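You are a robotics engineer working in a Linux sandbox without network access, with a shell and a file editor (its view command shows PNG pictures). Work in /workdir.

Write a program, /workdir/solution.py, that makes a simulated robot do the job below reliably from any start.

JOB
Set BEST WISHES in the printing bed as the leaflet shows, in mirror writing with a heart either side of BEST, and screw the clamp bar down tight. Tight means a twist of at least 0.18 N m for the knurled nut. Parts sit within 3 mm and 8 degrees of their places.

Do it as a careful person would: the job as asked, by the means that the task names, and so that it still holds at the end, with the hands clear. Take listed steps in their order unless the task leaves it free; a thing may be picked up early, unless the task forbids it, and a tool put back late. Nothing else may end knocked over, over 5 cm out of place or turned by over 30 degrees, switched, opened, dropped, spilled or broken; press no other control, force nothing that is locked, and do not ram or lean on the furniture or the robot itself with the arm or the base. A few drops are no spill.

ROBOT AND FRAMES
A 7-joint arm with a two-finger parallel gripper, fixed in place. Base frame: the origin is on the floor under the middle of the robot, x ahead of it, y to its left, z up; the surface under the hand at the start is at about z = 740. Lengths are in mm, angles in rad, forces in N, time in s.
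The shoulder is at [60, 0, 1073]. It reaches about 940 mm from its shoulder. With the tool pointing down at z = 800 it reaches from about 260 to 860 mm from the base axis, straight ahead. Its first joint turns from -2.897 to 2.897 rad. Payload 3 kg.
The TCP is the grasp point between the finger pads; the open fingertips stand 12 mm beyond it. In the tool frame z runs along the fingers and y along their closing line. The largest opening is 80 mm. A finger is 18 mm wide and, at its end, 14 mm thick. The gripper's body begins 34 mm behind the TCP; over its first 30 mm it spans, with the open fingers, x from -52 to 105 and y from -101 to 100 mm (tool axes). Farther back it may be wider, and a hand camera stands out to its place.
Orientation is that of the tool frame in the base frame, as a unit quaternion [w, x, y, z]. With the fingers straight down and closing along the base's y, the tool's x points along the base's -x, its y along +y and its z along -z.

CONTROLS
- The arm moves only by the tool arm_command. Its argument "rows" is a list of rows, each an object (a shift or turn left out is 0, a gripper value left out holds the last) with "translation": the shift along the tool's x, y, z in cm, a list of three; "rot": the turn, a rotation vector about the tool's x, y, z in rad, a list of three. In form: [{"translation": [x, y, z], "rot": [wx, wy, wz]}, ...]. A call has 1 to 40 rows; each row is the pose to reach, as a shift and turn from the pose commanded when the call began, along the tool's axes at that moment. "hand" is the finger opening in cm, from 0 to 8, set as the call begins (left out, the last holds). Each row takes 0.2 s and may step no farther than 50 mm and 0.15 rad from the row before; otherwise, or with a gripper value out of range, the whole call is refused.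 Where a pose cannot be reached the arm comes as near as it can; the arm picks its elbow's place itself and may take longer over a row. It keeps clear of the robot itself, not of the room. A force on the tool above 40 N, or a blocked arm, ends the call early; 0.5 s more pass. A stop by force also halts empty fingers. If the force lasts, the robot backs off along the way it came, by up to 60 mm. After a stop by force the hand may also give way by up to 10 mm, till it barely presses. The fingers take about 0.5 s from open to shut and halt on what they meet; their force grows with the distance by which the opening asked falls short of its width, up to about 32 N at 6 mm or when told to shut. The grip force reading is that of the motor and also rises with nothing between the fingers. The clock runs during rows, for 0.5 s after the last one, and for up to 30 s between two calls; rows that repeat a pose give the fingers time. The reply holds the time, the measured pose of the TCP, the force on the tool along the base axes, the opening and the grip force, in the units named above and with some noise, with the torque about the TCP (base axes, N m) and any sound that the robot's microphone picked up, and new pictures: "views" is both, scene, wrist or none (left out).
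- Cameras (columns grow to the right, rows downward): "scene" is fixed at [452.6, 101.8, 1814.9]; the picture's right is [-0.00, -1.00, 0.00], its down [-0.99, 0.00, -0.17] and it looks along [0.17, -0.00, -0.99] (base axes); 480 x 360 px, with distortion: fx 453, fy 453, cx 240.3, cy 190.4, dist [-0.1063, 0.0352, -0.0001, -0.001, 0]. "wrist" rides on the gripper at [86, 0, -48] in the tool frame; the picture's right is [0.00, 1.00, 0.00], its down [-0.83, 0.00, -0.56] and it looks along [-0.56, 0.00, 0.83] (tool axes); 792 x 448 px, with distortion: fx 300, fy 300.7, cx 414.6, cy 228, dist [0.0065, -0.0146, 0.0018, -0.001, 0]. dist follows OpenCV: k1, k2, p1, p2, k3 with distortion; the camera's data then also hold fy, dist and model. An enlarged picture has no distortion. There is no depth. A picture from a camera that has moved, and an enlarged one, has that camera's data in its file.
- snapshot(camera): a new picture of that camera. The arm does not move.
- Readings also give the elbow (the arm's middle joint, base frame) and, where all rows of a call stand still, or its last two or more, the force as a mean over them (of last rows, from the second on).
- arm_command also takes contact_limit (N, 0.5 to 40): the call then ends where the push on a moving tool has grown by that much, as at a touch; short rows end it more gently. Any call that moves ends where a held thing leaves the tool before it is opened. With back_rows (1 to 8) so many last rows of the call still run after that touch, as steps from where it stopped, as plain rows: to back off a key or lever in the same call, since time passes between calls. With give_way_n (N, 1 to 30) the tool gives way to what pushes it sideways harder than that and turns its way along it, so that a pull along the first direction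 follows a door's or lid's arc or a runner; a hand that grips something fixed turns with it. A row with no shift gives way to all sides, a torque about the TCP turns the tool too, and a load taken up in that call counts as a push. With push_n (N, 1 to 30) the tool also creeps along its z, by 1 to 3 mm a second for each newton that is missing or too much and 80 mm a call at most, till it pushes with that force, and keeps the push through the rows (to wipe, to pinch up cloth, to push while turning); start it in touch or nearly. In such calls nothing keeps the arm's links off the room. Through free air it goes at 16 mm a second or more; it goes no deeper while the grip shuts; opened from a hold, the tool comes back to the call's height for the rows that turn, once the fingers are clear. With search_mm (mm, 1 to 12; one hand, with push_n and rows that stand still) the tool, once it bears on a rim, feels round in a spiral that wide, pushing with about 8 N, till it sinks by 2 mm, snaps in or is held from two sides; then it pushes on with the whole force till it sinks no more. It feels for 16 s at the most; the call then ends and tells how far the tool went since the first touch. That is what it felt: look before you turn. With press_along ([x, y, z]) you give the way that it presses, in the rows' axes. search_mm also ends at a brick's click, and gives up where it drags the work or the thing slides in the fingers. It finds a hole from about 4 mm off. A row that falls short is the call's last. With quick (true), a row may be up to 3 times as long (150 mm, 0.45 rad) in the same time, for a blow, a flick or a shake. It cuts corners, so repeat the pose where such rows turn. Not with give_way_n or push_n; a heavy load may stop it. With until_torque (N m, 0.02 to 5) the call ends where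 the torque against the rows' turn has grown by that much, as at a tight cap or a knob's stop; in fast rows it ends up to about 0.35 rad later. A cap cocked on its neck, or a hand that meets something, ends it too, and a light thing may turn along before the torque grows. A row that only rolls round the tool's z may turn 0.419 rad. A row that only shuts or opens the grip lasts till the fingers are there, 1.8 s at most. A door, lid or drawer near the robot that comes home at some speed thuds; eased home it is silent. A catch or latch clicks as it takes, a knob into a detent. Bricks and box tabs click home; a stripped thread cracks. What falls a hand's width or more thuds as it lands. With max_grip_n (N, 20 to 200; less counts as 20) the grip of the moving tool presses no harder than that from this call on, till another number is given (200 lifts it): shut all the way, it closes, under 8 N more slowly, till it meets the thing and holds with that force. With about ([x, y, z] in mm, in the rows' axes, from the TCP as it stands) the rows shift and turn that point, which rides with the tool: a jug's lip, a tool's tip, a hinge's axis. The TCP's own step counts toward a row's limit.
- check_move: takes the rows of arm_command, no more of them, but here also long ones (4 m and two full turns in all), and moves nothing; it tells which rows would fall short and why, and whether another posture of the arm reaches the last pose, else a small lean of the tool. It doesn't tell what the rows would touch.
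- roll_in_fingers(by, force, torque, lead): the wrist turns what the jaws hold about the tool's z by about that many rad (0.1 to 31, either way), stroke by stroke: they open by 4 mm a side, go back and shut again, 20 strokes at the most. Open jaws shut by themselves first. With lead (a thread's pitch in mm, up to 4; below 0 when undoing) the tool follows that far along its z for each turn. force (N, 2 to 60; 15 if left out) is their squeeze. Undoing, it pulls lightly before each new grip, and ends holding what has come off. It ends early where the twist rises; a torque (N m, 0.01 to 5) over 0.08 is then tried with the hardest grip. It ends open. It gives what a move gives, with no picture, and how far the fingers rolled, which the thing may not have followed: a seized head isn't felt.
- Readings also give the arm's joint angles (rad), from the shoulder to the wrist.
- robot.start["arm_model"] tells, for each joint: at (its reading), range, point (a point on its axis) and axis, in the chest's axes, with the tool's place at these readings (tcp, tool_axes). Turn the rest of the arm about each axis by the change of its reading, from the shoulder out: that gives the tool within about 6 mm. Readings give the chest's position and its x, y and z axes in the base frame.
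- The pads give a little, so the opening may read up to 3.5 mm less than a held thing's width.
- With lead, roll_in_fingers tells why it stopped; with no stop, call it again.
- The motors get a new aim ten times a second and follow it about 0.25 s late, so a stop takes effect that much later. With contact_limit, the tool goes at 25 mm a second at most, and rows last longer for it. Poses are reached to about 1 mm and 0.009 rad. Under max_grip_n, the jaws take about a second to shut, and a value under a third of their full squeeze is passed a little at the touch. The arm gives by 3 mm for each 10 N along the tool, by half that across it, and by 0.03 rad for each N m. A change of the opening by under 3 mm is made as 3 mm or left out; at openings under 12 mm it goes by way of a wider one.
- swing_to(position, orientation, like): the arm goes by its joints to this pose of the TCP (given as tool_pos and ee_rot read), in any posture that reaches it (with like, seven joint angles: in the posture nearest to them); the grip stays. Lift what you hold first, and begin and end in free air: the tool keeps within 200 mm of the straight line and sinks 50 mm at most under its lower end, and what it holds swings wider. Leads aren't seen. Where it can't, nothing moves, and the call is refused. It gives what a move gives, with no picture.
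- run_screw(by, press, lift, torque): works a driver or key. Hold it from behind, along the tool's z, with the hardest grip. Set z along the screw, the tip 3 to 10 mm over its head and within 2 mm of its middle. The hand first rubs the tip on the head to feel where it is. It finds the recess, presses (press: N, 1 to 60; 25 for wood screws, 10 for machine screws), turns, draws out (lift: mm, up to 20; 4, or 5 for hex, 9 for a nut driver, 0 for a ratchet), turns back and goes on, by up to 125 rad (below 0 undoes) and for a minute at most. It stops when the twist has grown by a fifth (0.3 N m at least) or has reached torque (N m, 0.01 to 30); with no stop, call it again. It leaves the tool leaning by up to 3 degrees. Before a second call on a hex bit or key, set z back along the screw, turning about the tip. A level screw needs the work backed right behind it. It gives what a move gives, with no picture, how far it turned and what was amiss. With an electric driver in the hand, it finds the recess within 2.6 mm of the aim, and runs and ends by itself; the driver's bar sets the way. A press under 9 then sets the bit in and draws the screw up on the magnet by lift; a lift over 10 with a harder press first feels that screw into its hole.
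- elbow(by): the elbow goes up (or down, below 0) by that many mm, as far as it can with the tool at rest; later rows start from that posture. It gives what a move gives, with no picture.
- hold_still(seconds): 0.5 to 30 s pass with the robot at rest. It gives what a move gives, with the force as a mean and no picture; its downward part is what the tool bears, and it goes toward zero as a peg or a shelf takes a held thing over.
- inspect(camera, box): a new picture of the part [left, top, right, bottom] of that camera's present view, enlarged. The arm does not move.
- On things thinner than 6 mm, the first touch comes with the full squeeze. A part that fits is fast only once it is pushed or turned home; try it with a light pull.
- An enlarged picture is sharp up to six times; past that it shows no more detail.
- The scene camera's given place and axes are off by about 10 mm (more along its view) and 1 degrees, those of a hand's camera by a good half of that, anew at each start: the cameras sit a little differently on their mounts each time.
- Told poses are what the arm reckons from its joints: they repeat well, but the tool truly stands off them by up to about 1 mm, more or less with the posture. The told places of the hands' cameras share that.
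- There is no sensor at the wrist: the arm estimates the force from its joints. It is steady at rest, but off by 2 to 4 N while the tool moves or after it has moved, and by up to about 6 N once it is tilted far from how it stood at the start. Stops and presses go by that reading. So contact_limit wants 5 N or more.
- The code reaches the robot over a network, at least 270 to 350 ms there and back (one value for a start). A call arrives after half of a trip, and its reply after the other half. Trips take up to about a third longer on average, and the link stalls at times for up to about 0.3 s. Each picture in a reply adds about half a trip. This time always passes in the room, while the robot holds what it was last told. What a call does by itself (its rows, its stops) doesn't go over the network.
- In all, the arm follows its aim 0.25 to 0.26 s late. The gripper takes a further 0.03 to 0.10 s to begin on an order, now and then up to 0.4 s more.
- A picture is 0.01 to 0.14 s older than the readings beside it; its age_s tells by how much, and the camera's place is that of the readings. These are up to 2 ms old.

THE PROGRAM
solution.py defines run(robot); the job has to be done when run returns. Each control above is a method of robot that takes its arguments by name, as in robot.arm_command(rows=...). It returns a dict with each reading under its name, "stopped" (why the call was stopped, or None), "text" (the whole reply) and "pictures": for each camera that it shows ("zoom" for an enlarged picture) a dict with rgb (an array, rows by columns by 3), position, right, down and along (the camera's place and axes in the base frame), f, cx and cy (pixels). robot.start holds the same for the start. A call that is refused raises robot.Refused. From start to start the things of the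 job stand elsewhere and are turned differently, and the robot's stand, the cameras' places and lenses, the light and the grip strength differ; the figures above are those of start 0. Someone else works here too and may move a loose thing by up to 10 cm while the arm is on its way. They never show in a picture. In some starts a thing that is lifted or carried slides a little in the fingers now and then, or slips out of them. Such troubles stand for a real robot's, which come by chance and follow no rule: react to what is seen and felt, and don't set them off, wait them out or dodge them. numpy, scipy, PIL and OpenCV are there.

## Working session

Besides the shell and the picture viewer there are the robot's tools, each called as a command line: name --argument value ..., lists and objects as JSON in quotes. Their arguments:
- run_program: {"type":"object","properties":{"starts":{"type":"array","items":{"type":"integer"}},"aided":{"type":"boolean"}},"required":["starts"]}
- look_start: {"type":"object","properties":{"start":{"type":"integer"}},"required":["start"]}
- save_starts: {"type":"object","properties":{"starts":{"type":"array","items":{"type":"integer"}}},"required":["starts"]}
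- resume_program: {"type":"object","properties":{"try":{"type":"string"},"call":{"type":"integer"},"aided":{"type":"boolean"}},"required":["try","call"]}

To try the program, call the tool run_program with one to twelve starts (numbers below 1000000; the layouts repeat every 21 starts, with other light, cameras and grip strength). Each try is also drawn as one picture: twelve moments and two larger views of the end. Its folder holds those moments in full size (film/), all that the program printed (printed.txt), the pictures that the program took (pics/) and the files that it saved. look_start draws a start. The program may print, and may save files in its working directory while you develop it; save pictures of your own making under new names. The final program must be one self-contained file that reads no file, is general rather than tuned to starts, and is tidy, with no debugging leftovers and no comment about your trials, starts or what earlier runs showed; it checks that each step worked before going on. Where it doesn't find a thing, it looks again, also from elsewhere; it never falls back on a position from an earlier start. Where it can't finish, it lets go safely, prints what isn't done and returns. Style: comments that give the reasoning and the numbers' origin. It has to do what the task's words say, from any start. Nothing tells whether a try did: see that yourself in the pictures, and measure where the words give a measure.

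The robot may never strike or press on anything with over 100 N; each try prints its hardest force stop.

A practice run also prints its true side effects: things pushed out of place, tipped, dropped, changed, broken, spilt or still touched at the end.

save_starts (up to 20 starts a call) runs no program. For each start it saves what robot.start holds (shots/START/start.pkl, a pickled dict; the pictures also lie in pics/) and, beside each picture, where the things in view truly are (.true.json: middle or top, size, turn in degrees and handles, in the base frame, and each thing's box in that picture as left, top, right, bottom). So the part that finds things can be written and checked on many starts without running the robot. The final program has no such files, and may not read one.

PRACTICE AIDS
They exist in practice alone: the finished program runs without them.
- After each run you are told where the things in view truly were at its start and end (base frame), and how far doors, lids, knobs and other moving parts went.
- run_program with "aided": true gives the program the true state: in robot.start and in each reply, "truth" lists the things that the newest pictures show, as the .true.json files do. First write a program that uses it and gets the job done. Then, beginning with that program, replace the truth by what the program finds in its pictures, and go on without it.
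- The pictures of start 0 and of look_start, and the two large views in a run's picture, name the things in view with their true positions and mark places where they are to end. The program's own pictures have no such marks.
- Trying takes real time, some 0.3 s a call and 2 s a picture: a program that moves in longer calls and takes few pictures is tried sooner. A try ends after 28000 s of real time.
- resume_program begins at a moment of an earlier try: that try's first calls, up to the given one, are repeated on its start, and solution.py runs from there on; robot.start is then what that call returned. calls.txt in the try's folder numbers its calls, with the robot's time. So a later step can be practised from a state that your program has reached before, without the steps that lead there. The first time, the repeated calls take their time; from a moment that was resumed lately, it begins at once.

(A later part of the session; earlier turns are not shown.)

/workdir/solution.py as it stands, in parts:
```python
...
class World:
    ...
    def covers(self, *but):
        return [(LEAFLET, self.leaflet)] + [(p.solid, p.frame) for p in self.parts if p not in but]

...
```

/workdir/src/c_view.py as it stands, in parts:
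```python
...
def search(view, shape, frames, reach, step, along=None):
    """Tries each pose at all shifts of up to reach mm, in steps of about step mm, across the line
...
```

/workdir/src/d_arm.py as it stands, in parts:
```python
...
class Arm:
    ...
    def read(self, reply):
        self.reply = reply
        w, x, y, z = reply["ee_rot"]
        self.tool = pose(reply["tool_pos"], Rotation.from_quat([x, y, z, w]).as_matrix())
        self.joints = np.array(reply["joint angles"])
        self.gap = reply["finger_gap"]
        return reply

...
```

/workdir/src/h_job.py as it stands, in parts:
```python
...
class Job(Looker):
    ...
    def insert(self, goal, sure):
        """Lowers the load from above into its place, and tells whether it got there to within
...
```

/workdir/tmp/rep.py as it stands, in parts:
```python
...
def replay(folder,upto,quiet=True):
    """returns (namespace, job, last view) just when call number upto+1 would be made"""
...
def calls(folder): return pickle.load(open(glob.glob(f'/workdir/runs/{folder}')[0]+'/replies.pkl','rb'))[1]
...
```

View /workdir/tmp/b.png

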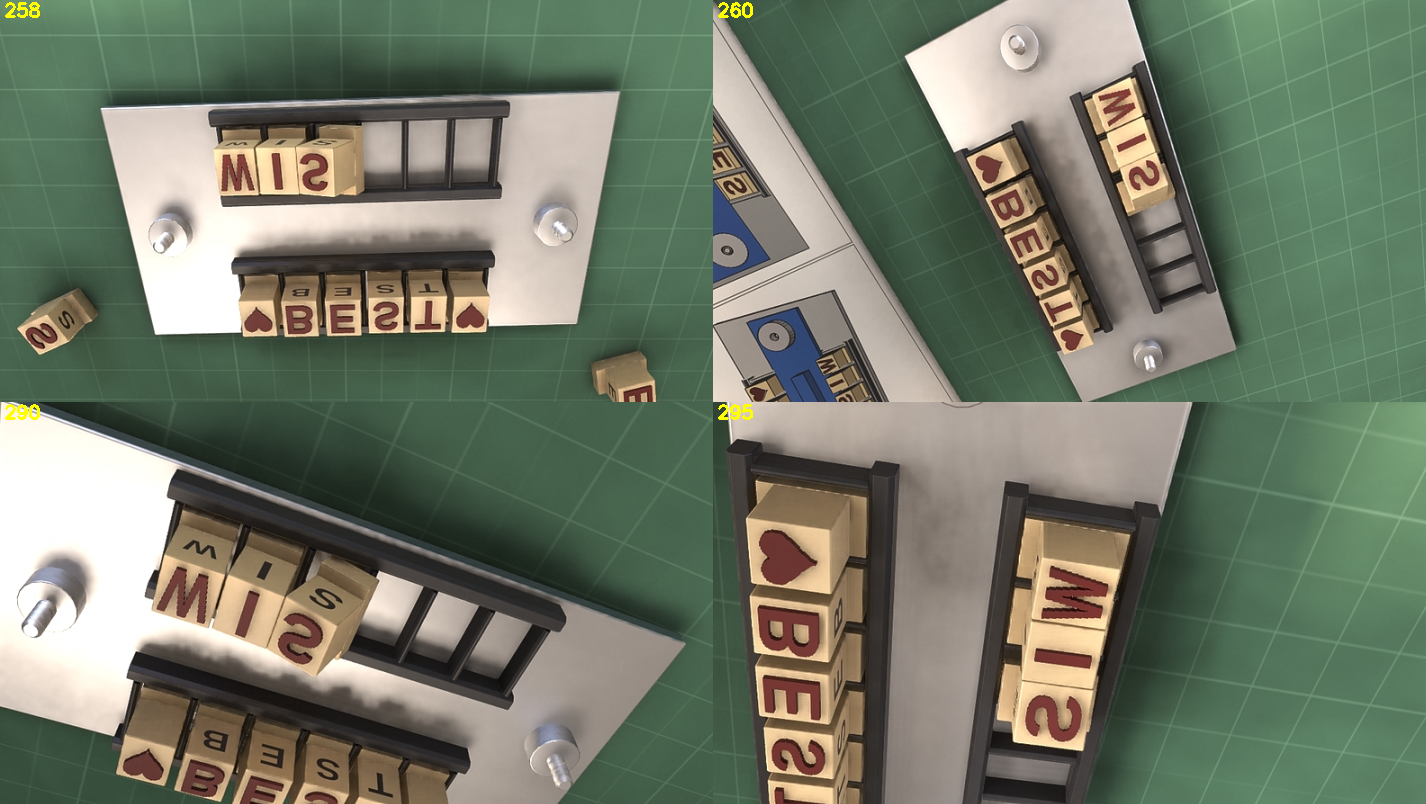

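View /workdir/tmp/a.png

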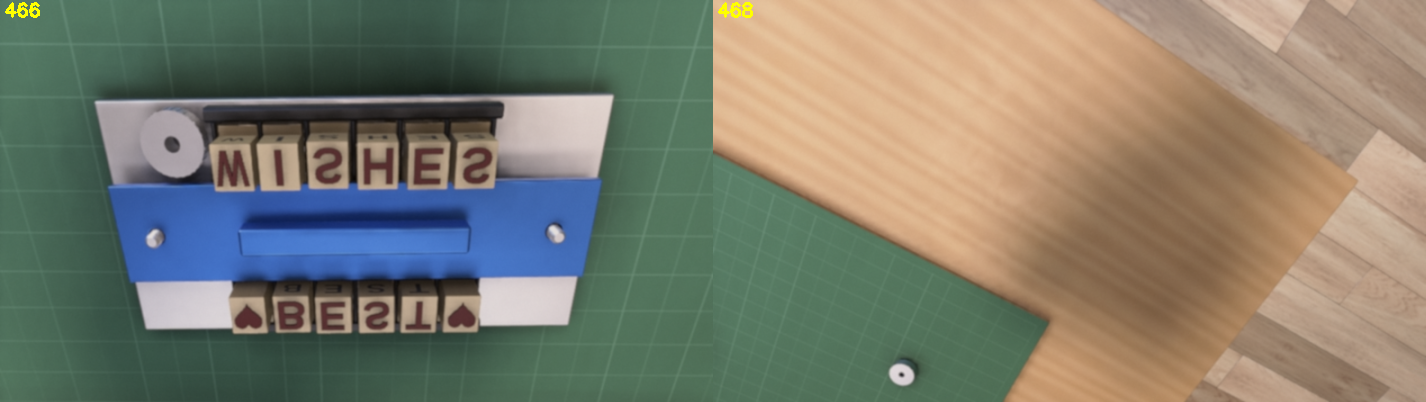

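```bash
cd /workdir
cat src/c_view.py
```

```text
# ---------------------------------------------------------------------------
# Pictures, and fitting shapes to the edges in them.
# ---------------------------------------------------------------------------

FAINT = 0.08    # a relative step of brightness that is as likely grain as an edge


class Mount:
    """How the hand's camera truly sits against its told place; shared by all its pictures."""

    def __init__(self):
        self.shift = np.eye(4)


class View:
    """An undistorted picture. Covers are the (shape, pose) pairs that may hide things in it."""

    def __init__(self, image, told, f, centre, mount, covers=()):
        self.image, self.told, self.f, self.centre = image, told, f, np.asarray(centre, float)
        self.mount, self.covers = mount, list(covers)
        self.heeded = np.ones(image.shape[:2], np.float32)      # 0 where edges are accounted for
        self.blurred = functools.cache(
            lambda level: cv2.GaussianBlur(image, (0, 0), 0.7 * 2 ** level))

    @classmethod
    def of(cls, picture, mount, covers=()):
        rgb, f, centre = picture["rgb"], picture["f"], (picture["cx"], picture["cy"])
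        if "dist" in picture:
            lens = np.array([[f, 0, centre[0]], [0, picture["fy"], centre[1]], [0, 0, 1]])
            plain = lens.copy()
            plain[1, 1] = f
            rgb = cv2.undistort(rgb, lens, np.array(picture["dist"]), None, plain)
        axes = squared(np.array([picture["right"], picture["down"], picture["along"]]).T)
        image = rgb.astype(np.float32) + 12     # contrasts are ratios; this tames grain in the dark
        return cls(image, pose(picture["position"], axes), f, centre, mount, covers)

    @property
    def camera(self):
        return self.told @ self.mount.shift

    @property
    def eye(self):
        return self.camera[:3, 3]

    def project(self, points):
        seen = carry(inverse(self.camera), points)
        return seen[..., :2] / np.maximum(seen[..., 2:], 1e-3) * self.f + self.centre

    def scale(self, point):
        """Pixels for each mm at that point."""
        return self.f / max((point - self.eye) @ self.camera[:3, 2], 1.0)

    def on_level(self, pixels, height):
        """Where the pixels' rays meet a height."""
        flat = (np.asarray(pixels, float) - self.centre) / self.f
        rays = np.concatenate([flat, np.ones_like(flat[..., :1])], axis=-1) @ self.camera[:3, :3].T
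        return self.eye + rays * (height - self.eye[2]) / np.minimum(rays[..., 2:], -1e-3)

    def pick(self, pixels, blur=1.0):
        """Colours at a two-way array of pixels, smoothed over about blur pixels."""
        pixels = pixels.astype(np.float32)
        image = self.blurred(max(0, round(math.log2(max(blur, 1)))))
        return cv2.remap(image, pixels[..., 0], pixels[..., 1], cv2.INTER_LINEAR,
                         borderMode=cv2.BORDER_REPLICATE)

    def shows(self, points, border=3):
        """Which points are in the picture and behind none of the covers."""
        pixels, eye = self.project(points), self.eye
        size = np.array(self.image.shape[1::-1])
        shown = ((pixels > border) & (pixels < size - 1 - border)).all(axis=1)
        rays = unit(points - eye)
        for shape, frame in self.covers:
            middle = carry(frame, shape.middle) - eye
            near = shown & (middle @ middle - (rays @ middle) ** 2 < shape.radius ** 2)
            if near.any():
                back = inverse(frame)
                shown[near] = shape.cast(carry(back, eye), carry(back, points[near]))[0] > 0.995
        return shown

    def slopes(self):
        """Relative steps of each colour over two pixels, to the right and downward."""
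        return [cv2.Sobel(np.log(self.image), -1, dx, 1 - dx, scale=0.25) * self.heeded[..., None]
                for dx in (1, 0)]

    def rays(self):
        """For each pixel, the point on its ray that lies 100 mm ahead."""
        pixels = np.indices(self.image.shape[:2])[::-1].transpose(1, 2, 0)
        flat = (pixels - self.centre) / self.f
        return carry(self.camera, 100 * np.dstack([flat, np.ones(flat.shape[:2])]))

    def but(self, covers):
        """The same picture with more covers."""
        other = copy.copy(self)
        other.covers = self.covers + list(covers)
        return other

    def aimed(self, point, radius, step, along=None):
        """The picture as a camera at the same place would take it that looks along a direction
        (at the point, if none is given) and shows so much around the point, step mm a pixel."""
        along = unit(point - self.eye) if along is None else along
        right = unit(np.cross(self.camera[:3, 1], along))
        camera = pose(self.eye, np.c_[right, np.cross(along, right), along])
        seen, half = carry(inverse(camera), point), math.ceil(radius / step)
        image = np.zeros((2 * half + 1, 2 * half + 1, 3), np.float32)
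        other = View(image, camera, seen[2] / step, half - seen[:2] / step, Mount(), self.covers)
        pixels = self.project(other.rays()).astype(np.float32)
        image[:] = self.pick(pixels, 0.7 * step * self.scale(point))
        other.heeded = cv2.remap(self.heeded, pixels[..., 0], pixels[..., 1], cv2.INTER_NEAREST)
        return other


def visible_edges(view, shape, frame, spacing):
    """The shape's edge points that the view shows: in space, in the picture, their normals there
    and the step of shade along these."""
    points, along, step = shape.outline(carry(inverse(frame), view.eye), spacing)
    points, along = carry(frame, points), along @ frame[:3, :3].T
    keep = view.shows(points)
    points, pixels = points[keep], view.project(points[keep])
    tangents = unit(view.project(points + 0.1 * along[keep]) - pixels)
    return points, pixels, tangents[:, ::-1] * (1, -1), step[keep]


def find_edges(view, pixels, normals, steps, reach):
    """For each point: how far along its normal the picture's edge lies (within reach pixels), and
    how clear it is, from 0 to 1. Edges that run another way or step the wrong way don't count."""
    pace = max(1.0, reach / 5)
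    count = math.ceil(reach / pace) + 2
    offsets = np.arange(-count, count + 1) * pace
    line = pixels[:, None] + offsets[:, None] * normals[:, None]
    aside = pace * (normals[:, ::-1] * (1, -1))[:, None]
    before, middle, after = (view.pick(line + k * aside, pace) for k in (-1, 0, 1))
    profile = (before + middle + after) / 3
    across, along = profile[:, 2:] - profile[:, :-2], (after - before)[:, 1:-1]
    strength = np.linalg.norm(across, axis=2)
    strength[across.sum(axis=2) * steps[:, None] < 0] = 0
    left, centre, right = strength[:, :-2], strength[:, 1:-1], strength[:, 2:]
    across, along = (np.linalg.norm(slope / profile[:, 1:-1], axis=2) for slope in (across, along))
    clear = np.maximum(across - 1.5 * along, 0)[:, 1:-1]
    clear = (centre > left) * (centre >= right) * clear / (clear + FAINT)
    bend = np.minimum(2 * (left + right) - 4 * centre, -1e-6)    # a parabola through each peak
    offsets = offsets[2:-2] + pace * (left - right) / bend
    best = (clear * np.exp(-0.5 * (offsets / (reach + 0.5)).clip(-3, 3) ** 2)).argmax(axis=1)
    rows = np.arange(len(pixels))
    return offsets[rows, best].clip(-2 * reach, 2 * reach), clear[rows, best]


def spacing_of(shape):
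    """Enough edge points for a steady fit, whatever the size."""
    return max(1.5, shape.radius / 30)


def support(views, shape, frame):
    """How well the pictures bear out the shape's edges at that pose, from 0 to 1."""
    total, count = 0.0, 0
    for view in views:
        points, pixels, normals, steps = visible_edges(view, shape, frame, spacing_of(shape))
        if len(points):
            slack = max(1.0, 0.5 * view.scale(points.mean(axis=0)))
            offsets, clear = find_edges(view, pixels, normals, steps, 1.5 * slack)
            total += np.sum(clear * np.exp(-0.5 * (offsets / slack) ** 2))
            count += len(points)
    return total / max(count, 30)


def loose(shift, tilt, axes=np.eye(3)):
    """Weights for what is known of a pose: its spreads along and about some axes."""
    both = np.kron(np.eye(2), axes)
    spread = np.r_[np.broadcast_to(shift, 3), np.broadcast_to(tilt, 3)]
    return both @ np.diag(spread ** -2.0) @ both.T


def fit(views, shape, frame, reach, known, calibrate=False):
    """The pose near frame at which the shape's edges lie on those in the pictures: robust least
    squares, looking reach mm far at first and half as far each time. With calibrate, the camera's
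    mount is fitted along with it."""
    first, mount = frame, views[0].mount
    # The task gives the mount as off by some 6 mm and 0.6 degrees; without calibrate it is fixed.
    weights = np.zeros((12, 12))
    weights[:6, :6], weights[6:, 6:] = known, loose(8, 0.015) * (1 if calibrate else 1e12)
    was = np.eye(4) if calibrate else mount.shift
    reaches = [reach / 1.6 ** k for k in range(12) if reach / 1.6 ** k > 0.7]
    for reach in reaches + [0.7, 0.6]:
        rates, misses, clears, slacks = [], [], [], []
        for view in views:
            points, pixels, normals, steps = visible_edges(view, shape, frame, spacing_of(shape))
            if len(points) < 8:
                continue
            camera, scale = view.camera, view.scale(points.mean(axis=0))
            offsets, clear = find_edges(view, pixels, normals, steps, max(reach * scale, 1.5))
            seen = carry(inverse(camera), points)
            side = np.c_[normals, -np.sum(normals * (pixels - view.centre), axis=1) / view.f]
            way = side @ camera[:3, :3].T
            levers = np.cross(points - frame[:3, 3], way), np.cross(seen, side)
            rates.append(np.c_[way, levers[0], -side, -levers[1]])
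            misses.append(offsets * seen[:, 2] / view.f)
            # Neighbouring points err alike: a picture counts as 20 points good to 0.2 mm.
            clears.append(clear * 20 / 0.2 ** 2 / max(len(points), 20))
            slacks.append(np.full(len(points), max(reach / 2.5, 0.5 / scale)))
        if not rates:
            break
        rates, misses, clears, slacks = map(np.concatenate, (rates, misses, clears, slacks))
        gone = np.r_[difference(frame, first), difference(mount.shift, was)]
        step, slack = np.zeros(12), 4.0
        for _ in range(6):
            left = (misses - rates @ step) / (slack * slacks)
            trust = clears / (1 + left ** 2) / max(reach, 1) ** 2
            step = np.linalg.solve(rates.T * trust @ rates + weights,
                                   rates.T * trust @ misses - weights @ gone)
            slack = max(slack / 2, 1)
        frame = nudged(frame, step[:6])
        if calibrate:
            mount.shift = mount.shift @ nudged(np.eye(4), step[6:])
    return frame


def edge_layers(view):
    """How clear a thin edge is at each pixel, for twelve directions of its normal."""
    right, down = view.slopes()
    angles = np.arange(12) * math.pi / 12
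    across = np.array([np.linalg.norm(math.cos(angle) * right + math.sin(angle) * down, axis=2)
                       for angle in angles])
    layers = []
    for angle, step, along in zip(angles, across, np.roll(across, 6, axis=0)):
        # A soft shadow is as steep two pixels aside; a true edge isn't.
        way = round(2 * math.sin(angle)), round(2 * math.cos(angle))
        aside = np.minimum(np.roll(step, way, (0, 1)), np.roll(step, (-way[0], -way[1]), (0, 1)))
        clear = np.maximum(step - 2.5 * along - aside, 0)
        layers.append(clear / (clear + FAINT))
    return layers


def search(view, shape, frames, reach, step, along=None):
    """Tries each pose at all shifts of up to reach mm, in steps of about step mm, across the line
    of sight (or across the direction along). Gives (score, shifted pose) for each, best first."""
    middle = np.mean([carry(frame, shape.middle) for frame in frames], axis=0)
    pool = 3 if step * view.scale(middle) > 4 else 1
    small = view.aimed(middle, 1.5 * shape.radius + reach + 3 * step, step / pool, along)
    half, square, layers = math.ceil(reach / step), np.ones((3, 3)), []
    for layer in edge_layers(small):
        exact = cv2.dilate(layer, np.ones((pool, pool)))[::pool, ::pool]
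        near = cv2.dilate(exact, square)    # an edge one or two steps off still counts, for less
        layers.append(np.pad(0.35 * exact + 0.45 * near + 0.2 * cv2.dilate(near, square), half + 1))
    windows = sliding_window_view(np.array(layers), (2 * half + 1,) * 2, axis=(1, 2))
    found = []
    for frame in frames:
        _, pixels, normals, _ = visible_edges(small, shape, frame, 2 * spacing_of(shape))
        layer = np.round(np.arctan2(normals[:, 1], normals[:, 0]) * 12 / math.pi).astype(int) % 12
        column, row = np.round(pixels / pool).astype(int).T + 1
        # The 40 keeps poses that show few edges from winning by luck.
        scores = windows[layer, row, column].sum(axis=0) / (len(pixels) + 40)
        shift = (np.array(np.unravel_index(scores.argmax(), scores.shape))[::-1] - half) * step
        found.append((scores.max(), shifted(frame, small.camera[:3, :2] @ shift)))
    return sorted(found, key=lambda entry: -entry[0])


@functools.cache
def glyph_sheets():
    """The glyphs as bitmaps 24 mm wide with 0.1 mm to a pixel."""
    sheets = np.zeros((len(GLYPHS), 241, 241), np.uint8)
    for sheet, text in zip(sheets, GLYPHS.values()):
        rings = [np.array([pair.split(",") for pair in ring.split()], np.int32) + 120
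                 for ring in text.split("/")]
        cv2.fillPoly(sheet, rings, 1)
    return sheets.astype(np.float32)


def glyph_ink(right, up):
    """Ink at these places (a row each, mm from the middle) for each glyph (a column each)."""
    column, row = (np.clip(np.round(10 * mm + 120), 0, 240).astype(int) for mm in (right, up))
    return glyph_sheets()[np.arange(len(GLYPHS)), row, column]


def misprint(views, frame):
    """How badly the ink that shows on a block at that pose agrees with each glyph (mean square;
    a row each, the second column for the block turned round), and the mm² of its top and of its
    printed sides that this rests on."""
    errors, whole, areas = np.zeros((len(GLYPHS), 2)), 0.0, np.zeros(2)
    for view in views:
        middle = carry(frame, (0, 0, 21))
        step = max(0.3, 0.7 / view.scale(middle))
        small = view.aimed(middle, 18, step)
        size, back = small.image.shape[0], inverse(frame)
        eye, targets = carry(back, small.eye), carry(back, small.rays().reshape(-1, 3))
        hits = eye + np.minimum(BLOCK.cast(eye, targets)[0], 1e3)[:, None] * (targets - eye)
        x, y, z = hits.T
        shown = view.shows(carry(frame, hits))
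        # The faces count up to 0.8 mm from their rims, where the blur begins.
        wall = shown & (z > FOOT_TOP + 1.5) & (z < BODY_TOP - 1)
        top = shown & (abs(z - BODY_TOP) < 0.01) & (abs(x) < 7.3) & (abs(y) < 8.3)
        side = wall & (abs(abs(y) - 9) < 0.01) & (abs(x) < 7.2)
        flank = wall & (abs(abs(x) - 8) < 0.01) & (abs(y) < 8.2)
        light, (seen, mask) = small.image[..., 1].ravel(), np.zeros((2, size * size))
        for face in (top, side, flank):
            if face.sum() * step ** 2 > 25:
                # Ink has about 0.3 of the bare wood's brightness, the shade beside it over 0.8.
                wood = np.percentile(light[face], 92)
                seen[face] = np.clip((0.85 - light[face] / wood) / 0.5, 0, 1)
                mask[face] = step ** 2
        drawn = np.zeros((size * size, len(GLYPHS), 2), np.float32)
        for height in np.linspace(BODY_TOP, GLYPH_TOP, 4) if eye[2] > GLYPH_TOP else ():
            rays = targets - eye
            raised = eye + rays * (height - eye[2]) / np.minimum(rays, -1e-6)[:, 2:]
            mirrored = [glyph_ink(-way * raised[:, :1], way * raised[:, 1:2]) for way in (1, -1)]
            drawn = np.maximum(drawn, np.dstack(mirrored))
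        printed = glyph_ink((-np.sign(y) * x)[side, None] / PRINT_WIDE,
                            (z[side, None] - PRINT_MIDDLE) / PRINT_HIGH)
        drawn[side, 1:] = printed[:, 1:, None]      # the hearts have no print
        rows, columns = np.nonzero(mask.reshape(size, size)[2:-2, 2:-2])
        seen = seen.reshape(size, size)[rows + 2, columns + 2, None]
        slack, squares = range(-2, 3) if step < 0.4 else range(-1, 2), []
        for blur in (1.0, 2.0):     # the cameras differ in sharpness
            soft = cv2.GaussianBlur(drawn.reshape(size, size, -1), (0, 0), blur)
            squares += [np.sum((soft[rows + 2 + down, columns + 2 + right] - seen) ** 2, axis=0)
                        for down in slack for right in slack]
        errors += np.min(squares, axis=0).reshape(-1, 2)
        whole += len(rows)
        areas = np.maximum(areas, [mask[top].sum(), mask[side].sum()])
    return errors / max(whole, 1), areas


def spots(view, height):
    """Places at that height where sharp edges run in all directions within a block's size.
    Blocks give 0.25 and more, the mat's grid under 0.09."""
    scale = view.scale(view.on_level(np.array(view.image.shape[1::-1]) / 2, height))
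    right, down = (cv2.GaussianBlur(slope, (0, 0), 0.7) for slope in view.slopes())
    size = np.sum(right ** 2 + down ** 2, axis=2)
    weight = size / (size ** 2 + 0.2 ** 4)
    xx, xy, yy = (cv2.GaussianBlur(np.sum(a * b, axis=2) * weight, (0, 0), 8 * scale)
                  for a, b in ((right, right), (right, down), (down, down)))
    busy = ((xx + yy) / 2 - np.hypot((xx - yy) / 2, xy)) * scale
    peak = busy == cv2.dilate(busy, np.ones((int(24 * scale) | 1,) * 2))
    rows, columns = np.nonzero(peak & (busy > 0.11))
    order = np.argsort(-busy[rows, columns])
    return view.on_level(np.c_[columns, rows][order], height)


def spill(views, place):
    """A function that tells what share of the edges near the place lie outside a part's outline."""
    smalls = [view.aimed(place, 32, 0.8) for view in views]
    sizes = [np.sum(np.square(small.slopes()), axis=(0, 3)) for small in smalls]
    edges = [size ** 2 / (size ** 2 + 0.25 ** 4) for size in sizes]

    def share(part):
        outside = 0.0
        for small, edge in zip(smalls, edges):
            inside = np.zeros(edge.shape, np.uint8)
            hull = cv2.convexHull(small.project(part.corners).astype(np.int32))
            cv2.fillConvexPoly(inside, hull, 1)
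            outside += edge[cv2.dilate(inside, np.ones((7, 7))) == 0].sum()
        return outside / (sum(edge.sum() for edge in edges) + 1)

    return share
```

```bash
cd /workdir && cat tmp/dev.py; sed -n '/^class Arm/,$p' src/d_arm.py; grep -n "^def \|^class \|    def " src/a_geom.py
```

```text
import json,pickle,glob,time,sys,os
for _f in sorted(glob.glob('/workdir/src/*.py')): exec(compile(open(_f).read(),_f,'exec'))
np.set_printoptions(precision=2,suppress=True,linewidth=160)
def load(path):
    path=path[:-4] if path.endswith('.png') else path
    d=json.load(open(path+'.json')); d['rgb']=cv2.imread(path+'.png')[:,:,::-1].copy(); return d
def bgr(v): return (v.image-12).clip(0,255).astype(np.uint8)[:,:,::-1].copy()
def draw(v,items,im=None,col=(0,0,255)):
    im=bgr(v) if im is None else im
    for sh,T in items:
        for p in visible_edges(v,sh,T,max(.5,2.5/v.scale(T[:3,3])))[1]: cv2.circle(im,(int(p[0]*16),int(p[1]*16)),10,col,-1,cv2.LINE_AA,4)
    return im
def label(im,t,p=(4,16),col=(0,255,255)):
    cv2.putText(im,t,(int(p[0]),int(p[1])),0,.5,(0,0,0),3); cv2.putText(im,t,(int(p[0]),int(p[1])),0,.5,col,1); return im
def mont(ims,cols,sc=1,name='tmp/a.png'):
    ims=[cv2.resize(i,None,fx=sc,fy=sc,interpolation=cv2.INTER_AREA) for i in ims]
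    h=max(i.shape[0] for i in ims); w=max(i.shape[1] for i in ims)
    ims=[cv2.copyMakeBorder(i,0,h-i.shape[0],0,w-i.shape[1],0) for i in ims]
    while len(ims)%cols: ims.append(ims[0]*0)
    cv2.imwrite('/workdir/'+name,np.vstack([np.hstack(ims[i:i+cols]) for i in range(0,len(ims),cols)]))
def truth(n):
    T={}
    for c in('scene','wrist'):
        for t in json.load(open(f'/workdir/shots/{n}/pics/000_{c}.true.json'))['things']: T[(t['name'],tuple(t['centre']))]=t
    return list(T.values())
SETS=[0,3,4,5,7,8,10,12,14,15,16,17,20]
def dataset(n,mount):
    d=f'/workdir/runs/{"011" if n==4 else "012"}_start{n}'
    log=json.load(open(d+'/log.json')); fs=[f for f in sorted(glob.glob(d+'/pics/*.png')) if '/000_' not in f]
    out={}
    for l,f in zip(log['log'],fs): out.setdefault(l['tag'],[]).append(View.of(load(f),mount))
    out['last']=[View.of(load(fs[-1]),mount)]
    out['mat']=upright(log['mat'][0],log['mat'][1]-math.pi/2)
    return out
def note(*a): print(*a)
class Arm:
    """Sends poses as rows. Rows count from the commanded pose, which the robot doesn't tell
    and which its sticking joints miss by up to 1 mm, so a Kalman filter keeps track of it."""

    SCATTER = np.diag([0.5 ** 2] * 3 + [0.004 ** 2] * 3)    # half the task's 1 mm and 0.009 rad

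    def __init__(self, robot):
        self.robot = robot
        self.chain = Chain(robot.start)
        self.read(robot.start)
        self.aim, self.doubt = self.tool, self.SCATTER

    def read(self, reply):
        self.reply = reply
        w, x, y, z = reply["ee_rot"]
        self.tool = pose(reply["tool_pos"], Rotation.from_quat([x, y, z, w]).as_matrix())
        self.joints = np.array(reply["joint angles"])
        self.gap = reply["finger_gap"]
        return reply

    def restart(self, reply):
        """After a stop or one of the robot's own motions, the command is the measured pose."""
        self.read(reply)
        self.aim, self.doubt = self.tool, 3 * self.SCATTER
        return reply

    def run(self, path, **options):
        """Goes through poses that are a row apart. Gives the reason of a stop, or None."""
        path = list(path)
        while path:
            # A call has 40 rows at most, and its turns have to stay under half a circle.
            count = 1
            while count < min(len(path), 40) and apart(self.aim, path[count])[1] < 2.8:
                count += 1
            part, path = path[:count], path[count:]
            steps = [inverse(self.aim) @ goal for goal in part]
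            rows = [{"translation": (step[:3, 3] / 10).tolist(), "rot": turn_vector(step).tolist()}
                    for step in steps]
            reply = self.read(self.robot.arm_command(rows=rows, **options))
            if reply["stopped"] or apart(self.tool, part[-1])[0] > 8:
                self.restart(reply)
                return reply["stopped"] or "the arm fell short"
            guarded = "contact_limit" in options or "until_torque" in options
            self.track(part[-1], settled=not (path or guarded))
        return None

    def track(self, goal, settled):
        """Only a pose measured at the end of a free move tells something of the command."""
        spread = np.eye(6)
        spread[:3, 3:] = np.cross(goal[:3, 3] - self.aim[:3, 3], np.eye(3))
        self.aim = goal
        self.doubt = spread @ self.doubt @ spread.T + 0.01 * self.SCATTER
        if settled:
            gain = self.doubt @ np.linalg.inv(self.doubt + self.SCATTER)
            miss = np.r_[(self.tool - goal)[:3, 3], turn_vector(self.tool[:3, :3] @ goal[:3, :3].T)]
            self.aim = nudged(goal, gain @ miss)
            self.doubt = self.doubt - gain @ self.doubt
29:def turn(vector):
34:def turn_vector(matrix):
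38:def pose(place=(0, 0, 0), axes=None):
46:def inverse(frame):
50:def carry(frame, points):
55:def shifted(frame, by):
59:def nudged(frame, step):
64:def difference(a, b):
69:def apart(a, b):
75:def unit(vectors):
80:def heading(vector):
84:def level(angle):
88:def wrap(angle):
92:def grid(*axes):
97:def squared(matrix):
103:def upright(place, angle):
107:def span(low, high, step):
119:def box(xs, ys, zs, shade=PLAIN):
123:def disc(x, radius, zs, shade=PLAIN, sides=24):
128:def ridge(middle, width, zs, chamfer, ends, axis, shade):
136:class Shape:
141:    def __init__(self, prisms):
165:    def along_edges(self, chosen, spacing):
173:    def wire(self):
178:    def cast(self, eye, targets):
190:    def distance(self, points):
196:    def outline(self, eye, spacing):
```

```bash
cd /workdir && python - <<'E'
import sys,glob,re,os; sys.path.insert(0,'tmp')
from rep import *
n=0
for d in sorted(glob.glob('runs/*/log.txt')):
    f=d.split('/')[1]
    L=open(d).read().split('\n')
    if not os.path.exists(f'runs/{f}/replies.pkl'): continue
    c=calls(f); bed=None; mv=None; k=0
    for l in L:
        m=re.search(r'found bed\((-?\d+),(-?\d+)\)',l)
        if m: bed=np.array([float(m[1]),float(m[2])])
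        if l.startswith('move'): mv=l; k+=1
        m=re.match(r'## call (\d+) Setback: the (\w+) has left',l)
        if m:
            i=int(m[1]); r=c[i-1][2]
            src=np.array(re.search(r'\[(.*?)\]',mv)[1].split(),float)
            p=np.array(r['tool_pos'])
            print(f,m[2],'move#',k,'from src %.0f'%np.linalg.norm(p[:2]-src[:2]),'to bed %.0f'%np.linalg.norm(p[:2]-bed),'z %.0f'%p[2],mv.split()[-2],(r['stopped'] or '')[:30], len(c[i-1][1].get('rows',[])))
    n+=1
print(n)
E
```

```text
013_start1 heart move# 2 from src 137 to bed 60 z 826 seat stopped in row 7: the held thi 7
023_start0 H move# 12 from src 351 to bed 33 z 826 seat stopped in row 12: the held th 13
023_start0 bar move# 21 from src 2 to bed 396 z 801 seat stopped in row 6: the held thi 6
025_start5 bar move# 16 from src 39 to bed 91 z 817 seat stopped in row 4: the held thi 8
026_start10 nut move# 16 from src 1 to bed 359 z 804 seat stopped in row 6: the held thi 6
026_start10 nut move# 17 from src 209 to bed 135 z 819 seat stopped in row 8: the held thi 14
026_start11 heart move# 8 from src 214 to bed 66 z 826 seat stopped in row 16: the held th 24
026_start11 bar move# 18 from src 130 to bed 107 z 819 seat stopped in row 7: the held thi 12
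026_start11 nut move# 21 from src 4 to bed 352 z 808 stop stopped in row 6: the held thi 6
028_start15 nut move# 15 from src 1 to bed 359 z 798 seat stopped in row 6: the held thi 6
033_start1067 B move# 2 from src 239 to bed 260 z 815 stop stopped in row 13: the held th 13
033_start1067 I move# 12 from src 176 to bed 130 z 828 seat stopped in row 10: the held th 23
033_start1067 S move# 19 from src 158 to bed 171 z 827 seat stopped in row 6: the held thi 10
033_start516 H move# 9 from src 2 to bed 420 z 810 stop stopped in row 7: the held thi 7
034_start2103 S move# 4 from src 1 to bed 153 z 818 seat stopped in row 6: the held thi 6
034_start2107 nut move# 25 from src 85 to bed 6 z 972 seat stopped in row 16: the held th 16
034_start2114 T move# 6 from src 100 to bed 315 z 826 seat stopped in row 8: the held thi 31
034_start2114 S move# 14 from src 93 to bed 70 z 826 seat stopped in row 7: the held thi 12
034_start2114 nut move# 22 from src 230 to bed 184 z 825 seat stopped in row 9: the held thi 12
034_start2114 nut move# 23 from src 94 to bed 147 z 822 seat stopped in row 5: the held thi 7
034_start2114 nut move# 24 from src 1 to bed 196 z 790 seat stopped in row 4: the held thi 6
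37
```

```bash
cd /workdir && cat > tmp/k1.py <<'E'
# capture the inputs of lying_at in a recorded try
import sys; sys.path.insert(0,'/workdir/tmp')
import rep,pickle,glob,numpy as np
folder,upto=sys.argv[1],int(sys.argv[2])
src=open(f'/workdir/runs/{folder}/solution.py').read()
cases=[]
import builtins
def hook(ns):
    W=ns['World']; old=W.lying_at
    def lying_at(self,views,place):
        cases.append(dict(views=[(v.image,v.camera,v.f,v.centre,v.covers[0][1]) for v in views],place=place,mat=self.mat,parts=[(p.name,p.frame,bool(p.seat)) for p in self.parts]))
        return old(self,views,place)
    W.lying_at=lying_at
_exec=exec
def ex(s,ns): _exec(s,ns); hook(ns)
rep.exec=ex
rep.replay(folder,upto)
pickle.dump(cases,open(f'/workdir/tmp/ly_{folder}.pkl','wb')); print(len(cases))
E
time python tmp/k1.py 034_start2101 308 | tail -3; python - <<'E'
import sys; sys.path.insert(0,'tmp')
from rep import *
c=calls('034_start2101')
for t in c[257][2]['truth']: print(t)
E
```

```text
Setback: the T isn't where it was
Setback: test drop of S
5
{'name': 'printing bed', 'centre': [701.0, 48.0, 763.0], 'size': [220.0, 108.0, 31.0], 'yaw': -89.0, 'tilt': 0, 'foot_top_z': [748.0, 779.0]}
{'name': 'heart block', 'centre': [733.0, 96.0, 772.0], 'size': [16.0, 26.0, 32.0], 'yaw': -90.0, 'tilt': 0, 'foot_top_z': [756.0, 788.0]}
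{'name': 'letter b block', 'centre': [734.0, 19.0, 772.0], 'size': [16.0, 26.0, 32.0], 'yaw': -89.0, 'tilt': 0, 'foot_top_z': [756.0, 788.0]}
{'name': 'letter e block', 'centre': [734.0, 39.0, 772.0], 'size': [16.0, 26.0, 32.0], 'yaw': -89.0, 'tilt': 0, 'foot_top_z': [756.0, 788.0]}
{'name': 'letter s block', 'centre': [733.0, 58.0, 772.0], 'size': [16.0, 26.0, 32.0], 'yaw': -89.0, 'tilt': 0, 'foot_top_z': [756.0, 788.0]}
{'name': 'letter t block', 'centre': [733.0, 77.0, 772.0], 'size': [16.0, 26.0, 32.0], 'yaw': -90.0, 'tilt': 0, 'foot_top_z': [756.0, 788.0]}
{'name': 'heart block', 'centre': [733.0, 0.0, 772.0], 'size': [16.0, 26.0, 32.0], 'yaw': -89.0, 'tilt': 0, 'foot_top_z': [756.0, 788.0]}
{'name': 'letter w block', 'centre': [669.0, -2.0, 772.0], 'size': [16.0, 26.0, 32.0], 'yaw': -90.0, 'tilt': 0, 'foot_top_z': [756.0, 788.0]}
{'name': 'letter i block', 'centre': [669.0, 16.0, 773.0], 'size': [16.0, 26.0, 32.0], 'yaw': 91.0, 'tilt': 7, 'foot_top_z': [756.0, 789.0]}
{'name': 'letter s block', 'centre': [744.0, -106.0, 764.0], 'size': [16.0, 26.0, 32.0], 'yaw': 23.0, 'tilt': 0, 'foot_top_z': [748.0, 780.0]}
{'name': 'letter h block', 'centre': [664.0, -202.0, 764.0], 'size': [16.0, 26.0, 32.0], 'yaw': 24.0, 'tilt': 0, 'foot_top_z': [748.0, 780.0]}
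{'name': 'letter e block', 'centre': [784.0, 187.0, 764.0], 'size': [16.0, 26.0, 32.0], 'yaw': -164.0, 'tilt': 0, 'foot_top_z': [748.0, 780.0]}
{'name': 'letter s block', 'centre': [669.0, 36.0, 778.0], 'size': [16.0, 26.0, 32.0], 'yaw': -90.0, 'tilt': 24, 'foot_top_z': [760.0, 796.0]}
{'name': 'clamp bar', 'centre': [498.0, 209.0, 756.0], 'size': [212.0, 44.0, 17.0], 'yaw': 85.0, 'tilt': 0, 'foot_top_z': [748.0, 765.0]}
{'name': 'knurled nut', 'centre': [677.0, 405.0, 755.0], 'size': [26.0, 26.0, 14.0], 'yaw': -148.0, 'tilt': 0, 'foot_top_z': [748.0, 762.0]}
{'name': 'knurled nut', 'centre': [809.0, -190.0, 755.0], 'size': [26.0, 26.0, 14.0], 'yaw': -63.0, 'tilt': 0, 'foot_top_z': [748.0, 762.0]}
real	2m18.685s
user	2m26.039s
sys	0m2.877s
```

```bash
cd /workdir && cp -r src tmp/src_ctx8 && cat tmp/sub.py tmp/rec.py build.sh; sed -n '/^def between/,/^class Arm/p' src/d_arm.py; sed -n '/^def downward/,/^$/p' src/*.py
```

```text
def sub(p,*pairs):
    p='/workdir/src/'+p; s=open(p).read()
    for a,b in pairs:
        if isinstance(a,tuple):
            i=s.index(a[0]); j=s.index(a[1],i) if a[1] else len(s); s=s[:i]+b+s[j:]; continue
        assert s.count(a)==1,(p,a,s.count(a))
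        s=s.replace(a,b)
    open(p,'w').write(s)


np.set_printoptions(precision=1, suppress=True, linewidth=200)
_LOG = []
def note(*a):
    _LOG.append(" ".join(map(str, a)))
_run = run
def run(robot):
    import pickle, time, traceback, builtins
    calls = []
    def strip(r):
        r = dict(r); r["pictures"] = {k: {a: b for a, b in p.items() if a != "rgb"} for k, p in (r.get("pictures") or {}).items()}
        return r
    class Rec:
        Refused = robot.Refused
        start = robot.start
        def __getattr__(self, name):
            def call(**kw):
                try:
                    r = getattr(robot, name)(**kw)
                except robot.Refused as e:
                    calls.append((name, kw, str(e))); raise
                calls.append((name, kw, strip(r))); return r
            return call
    def both(*a):
        note("##", "call", len(calls), *a); builtins.print(*a)
    globals()["print"] = both
    t = time.process_time()
    try:
        _run(Rec())
    except Exception:
        both(traceback.format_exc())
    both("cpu %.0f calls %d" % (time.process_time() - t, len(calls)))
    pickle.dump((strip(robot.start), calls), open("replies.pkl", "wb"))
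    open("log.txt", "w").write("\n".join(_LOG) + "\n")
#!/bin/bash
# ./build.sh      -> final solution.py (no #DEV lines);  ./build.sh dev -> with notes + recorder
cd /workdir
python - "$1" <<'PY'
import glob,sys
parts=[open(f).read().strip('\n') for f in sorted(glob.glob('src/*.py'))]
s='\n\n\n'.join(parts)+'\n'
if sys.argv[1]=='dev': s+=open('tmp/rec.py').read()
else: s=''.join(l for l in s.splitlines(True) if '#DEV' not in l)
open('solution.py','w').write(s); compile(s,'solution.py','exec')
PY
def between(a, b, reach=45.0, angle=0.135):
    """Poses on the straight way from a to b (b included), at most this far apart; a row may
    step 50 mm and 0.15 rad."""
    twist = turn_vector(b[:3, :3] @ a[:3, :3].T)
    way = np.r_[b[:3, 3] - a[:3, 3], twist]
    count = max(1, math.ceil(np.linalg.norm(way[:3]) / reach),
                math.ceil(np.linalg.norm(twist) / angle))
    return [nudged(a, way * k / count) for k in range(1, count + 1)]


def through(poses, **pace):
    return [p for a, b in zip(poses, poses[1:]) for p in between(a, b, **pace)]


class Arm:
def downward(place, angle):
    """The tool's pose with the fingers down, turned by an angle about the vertical."""
    return upright(place, angle) @ pose(axes=DOWN)
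```

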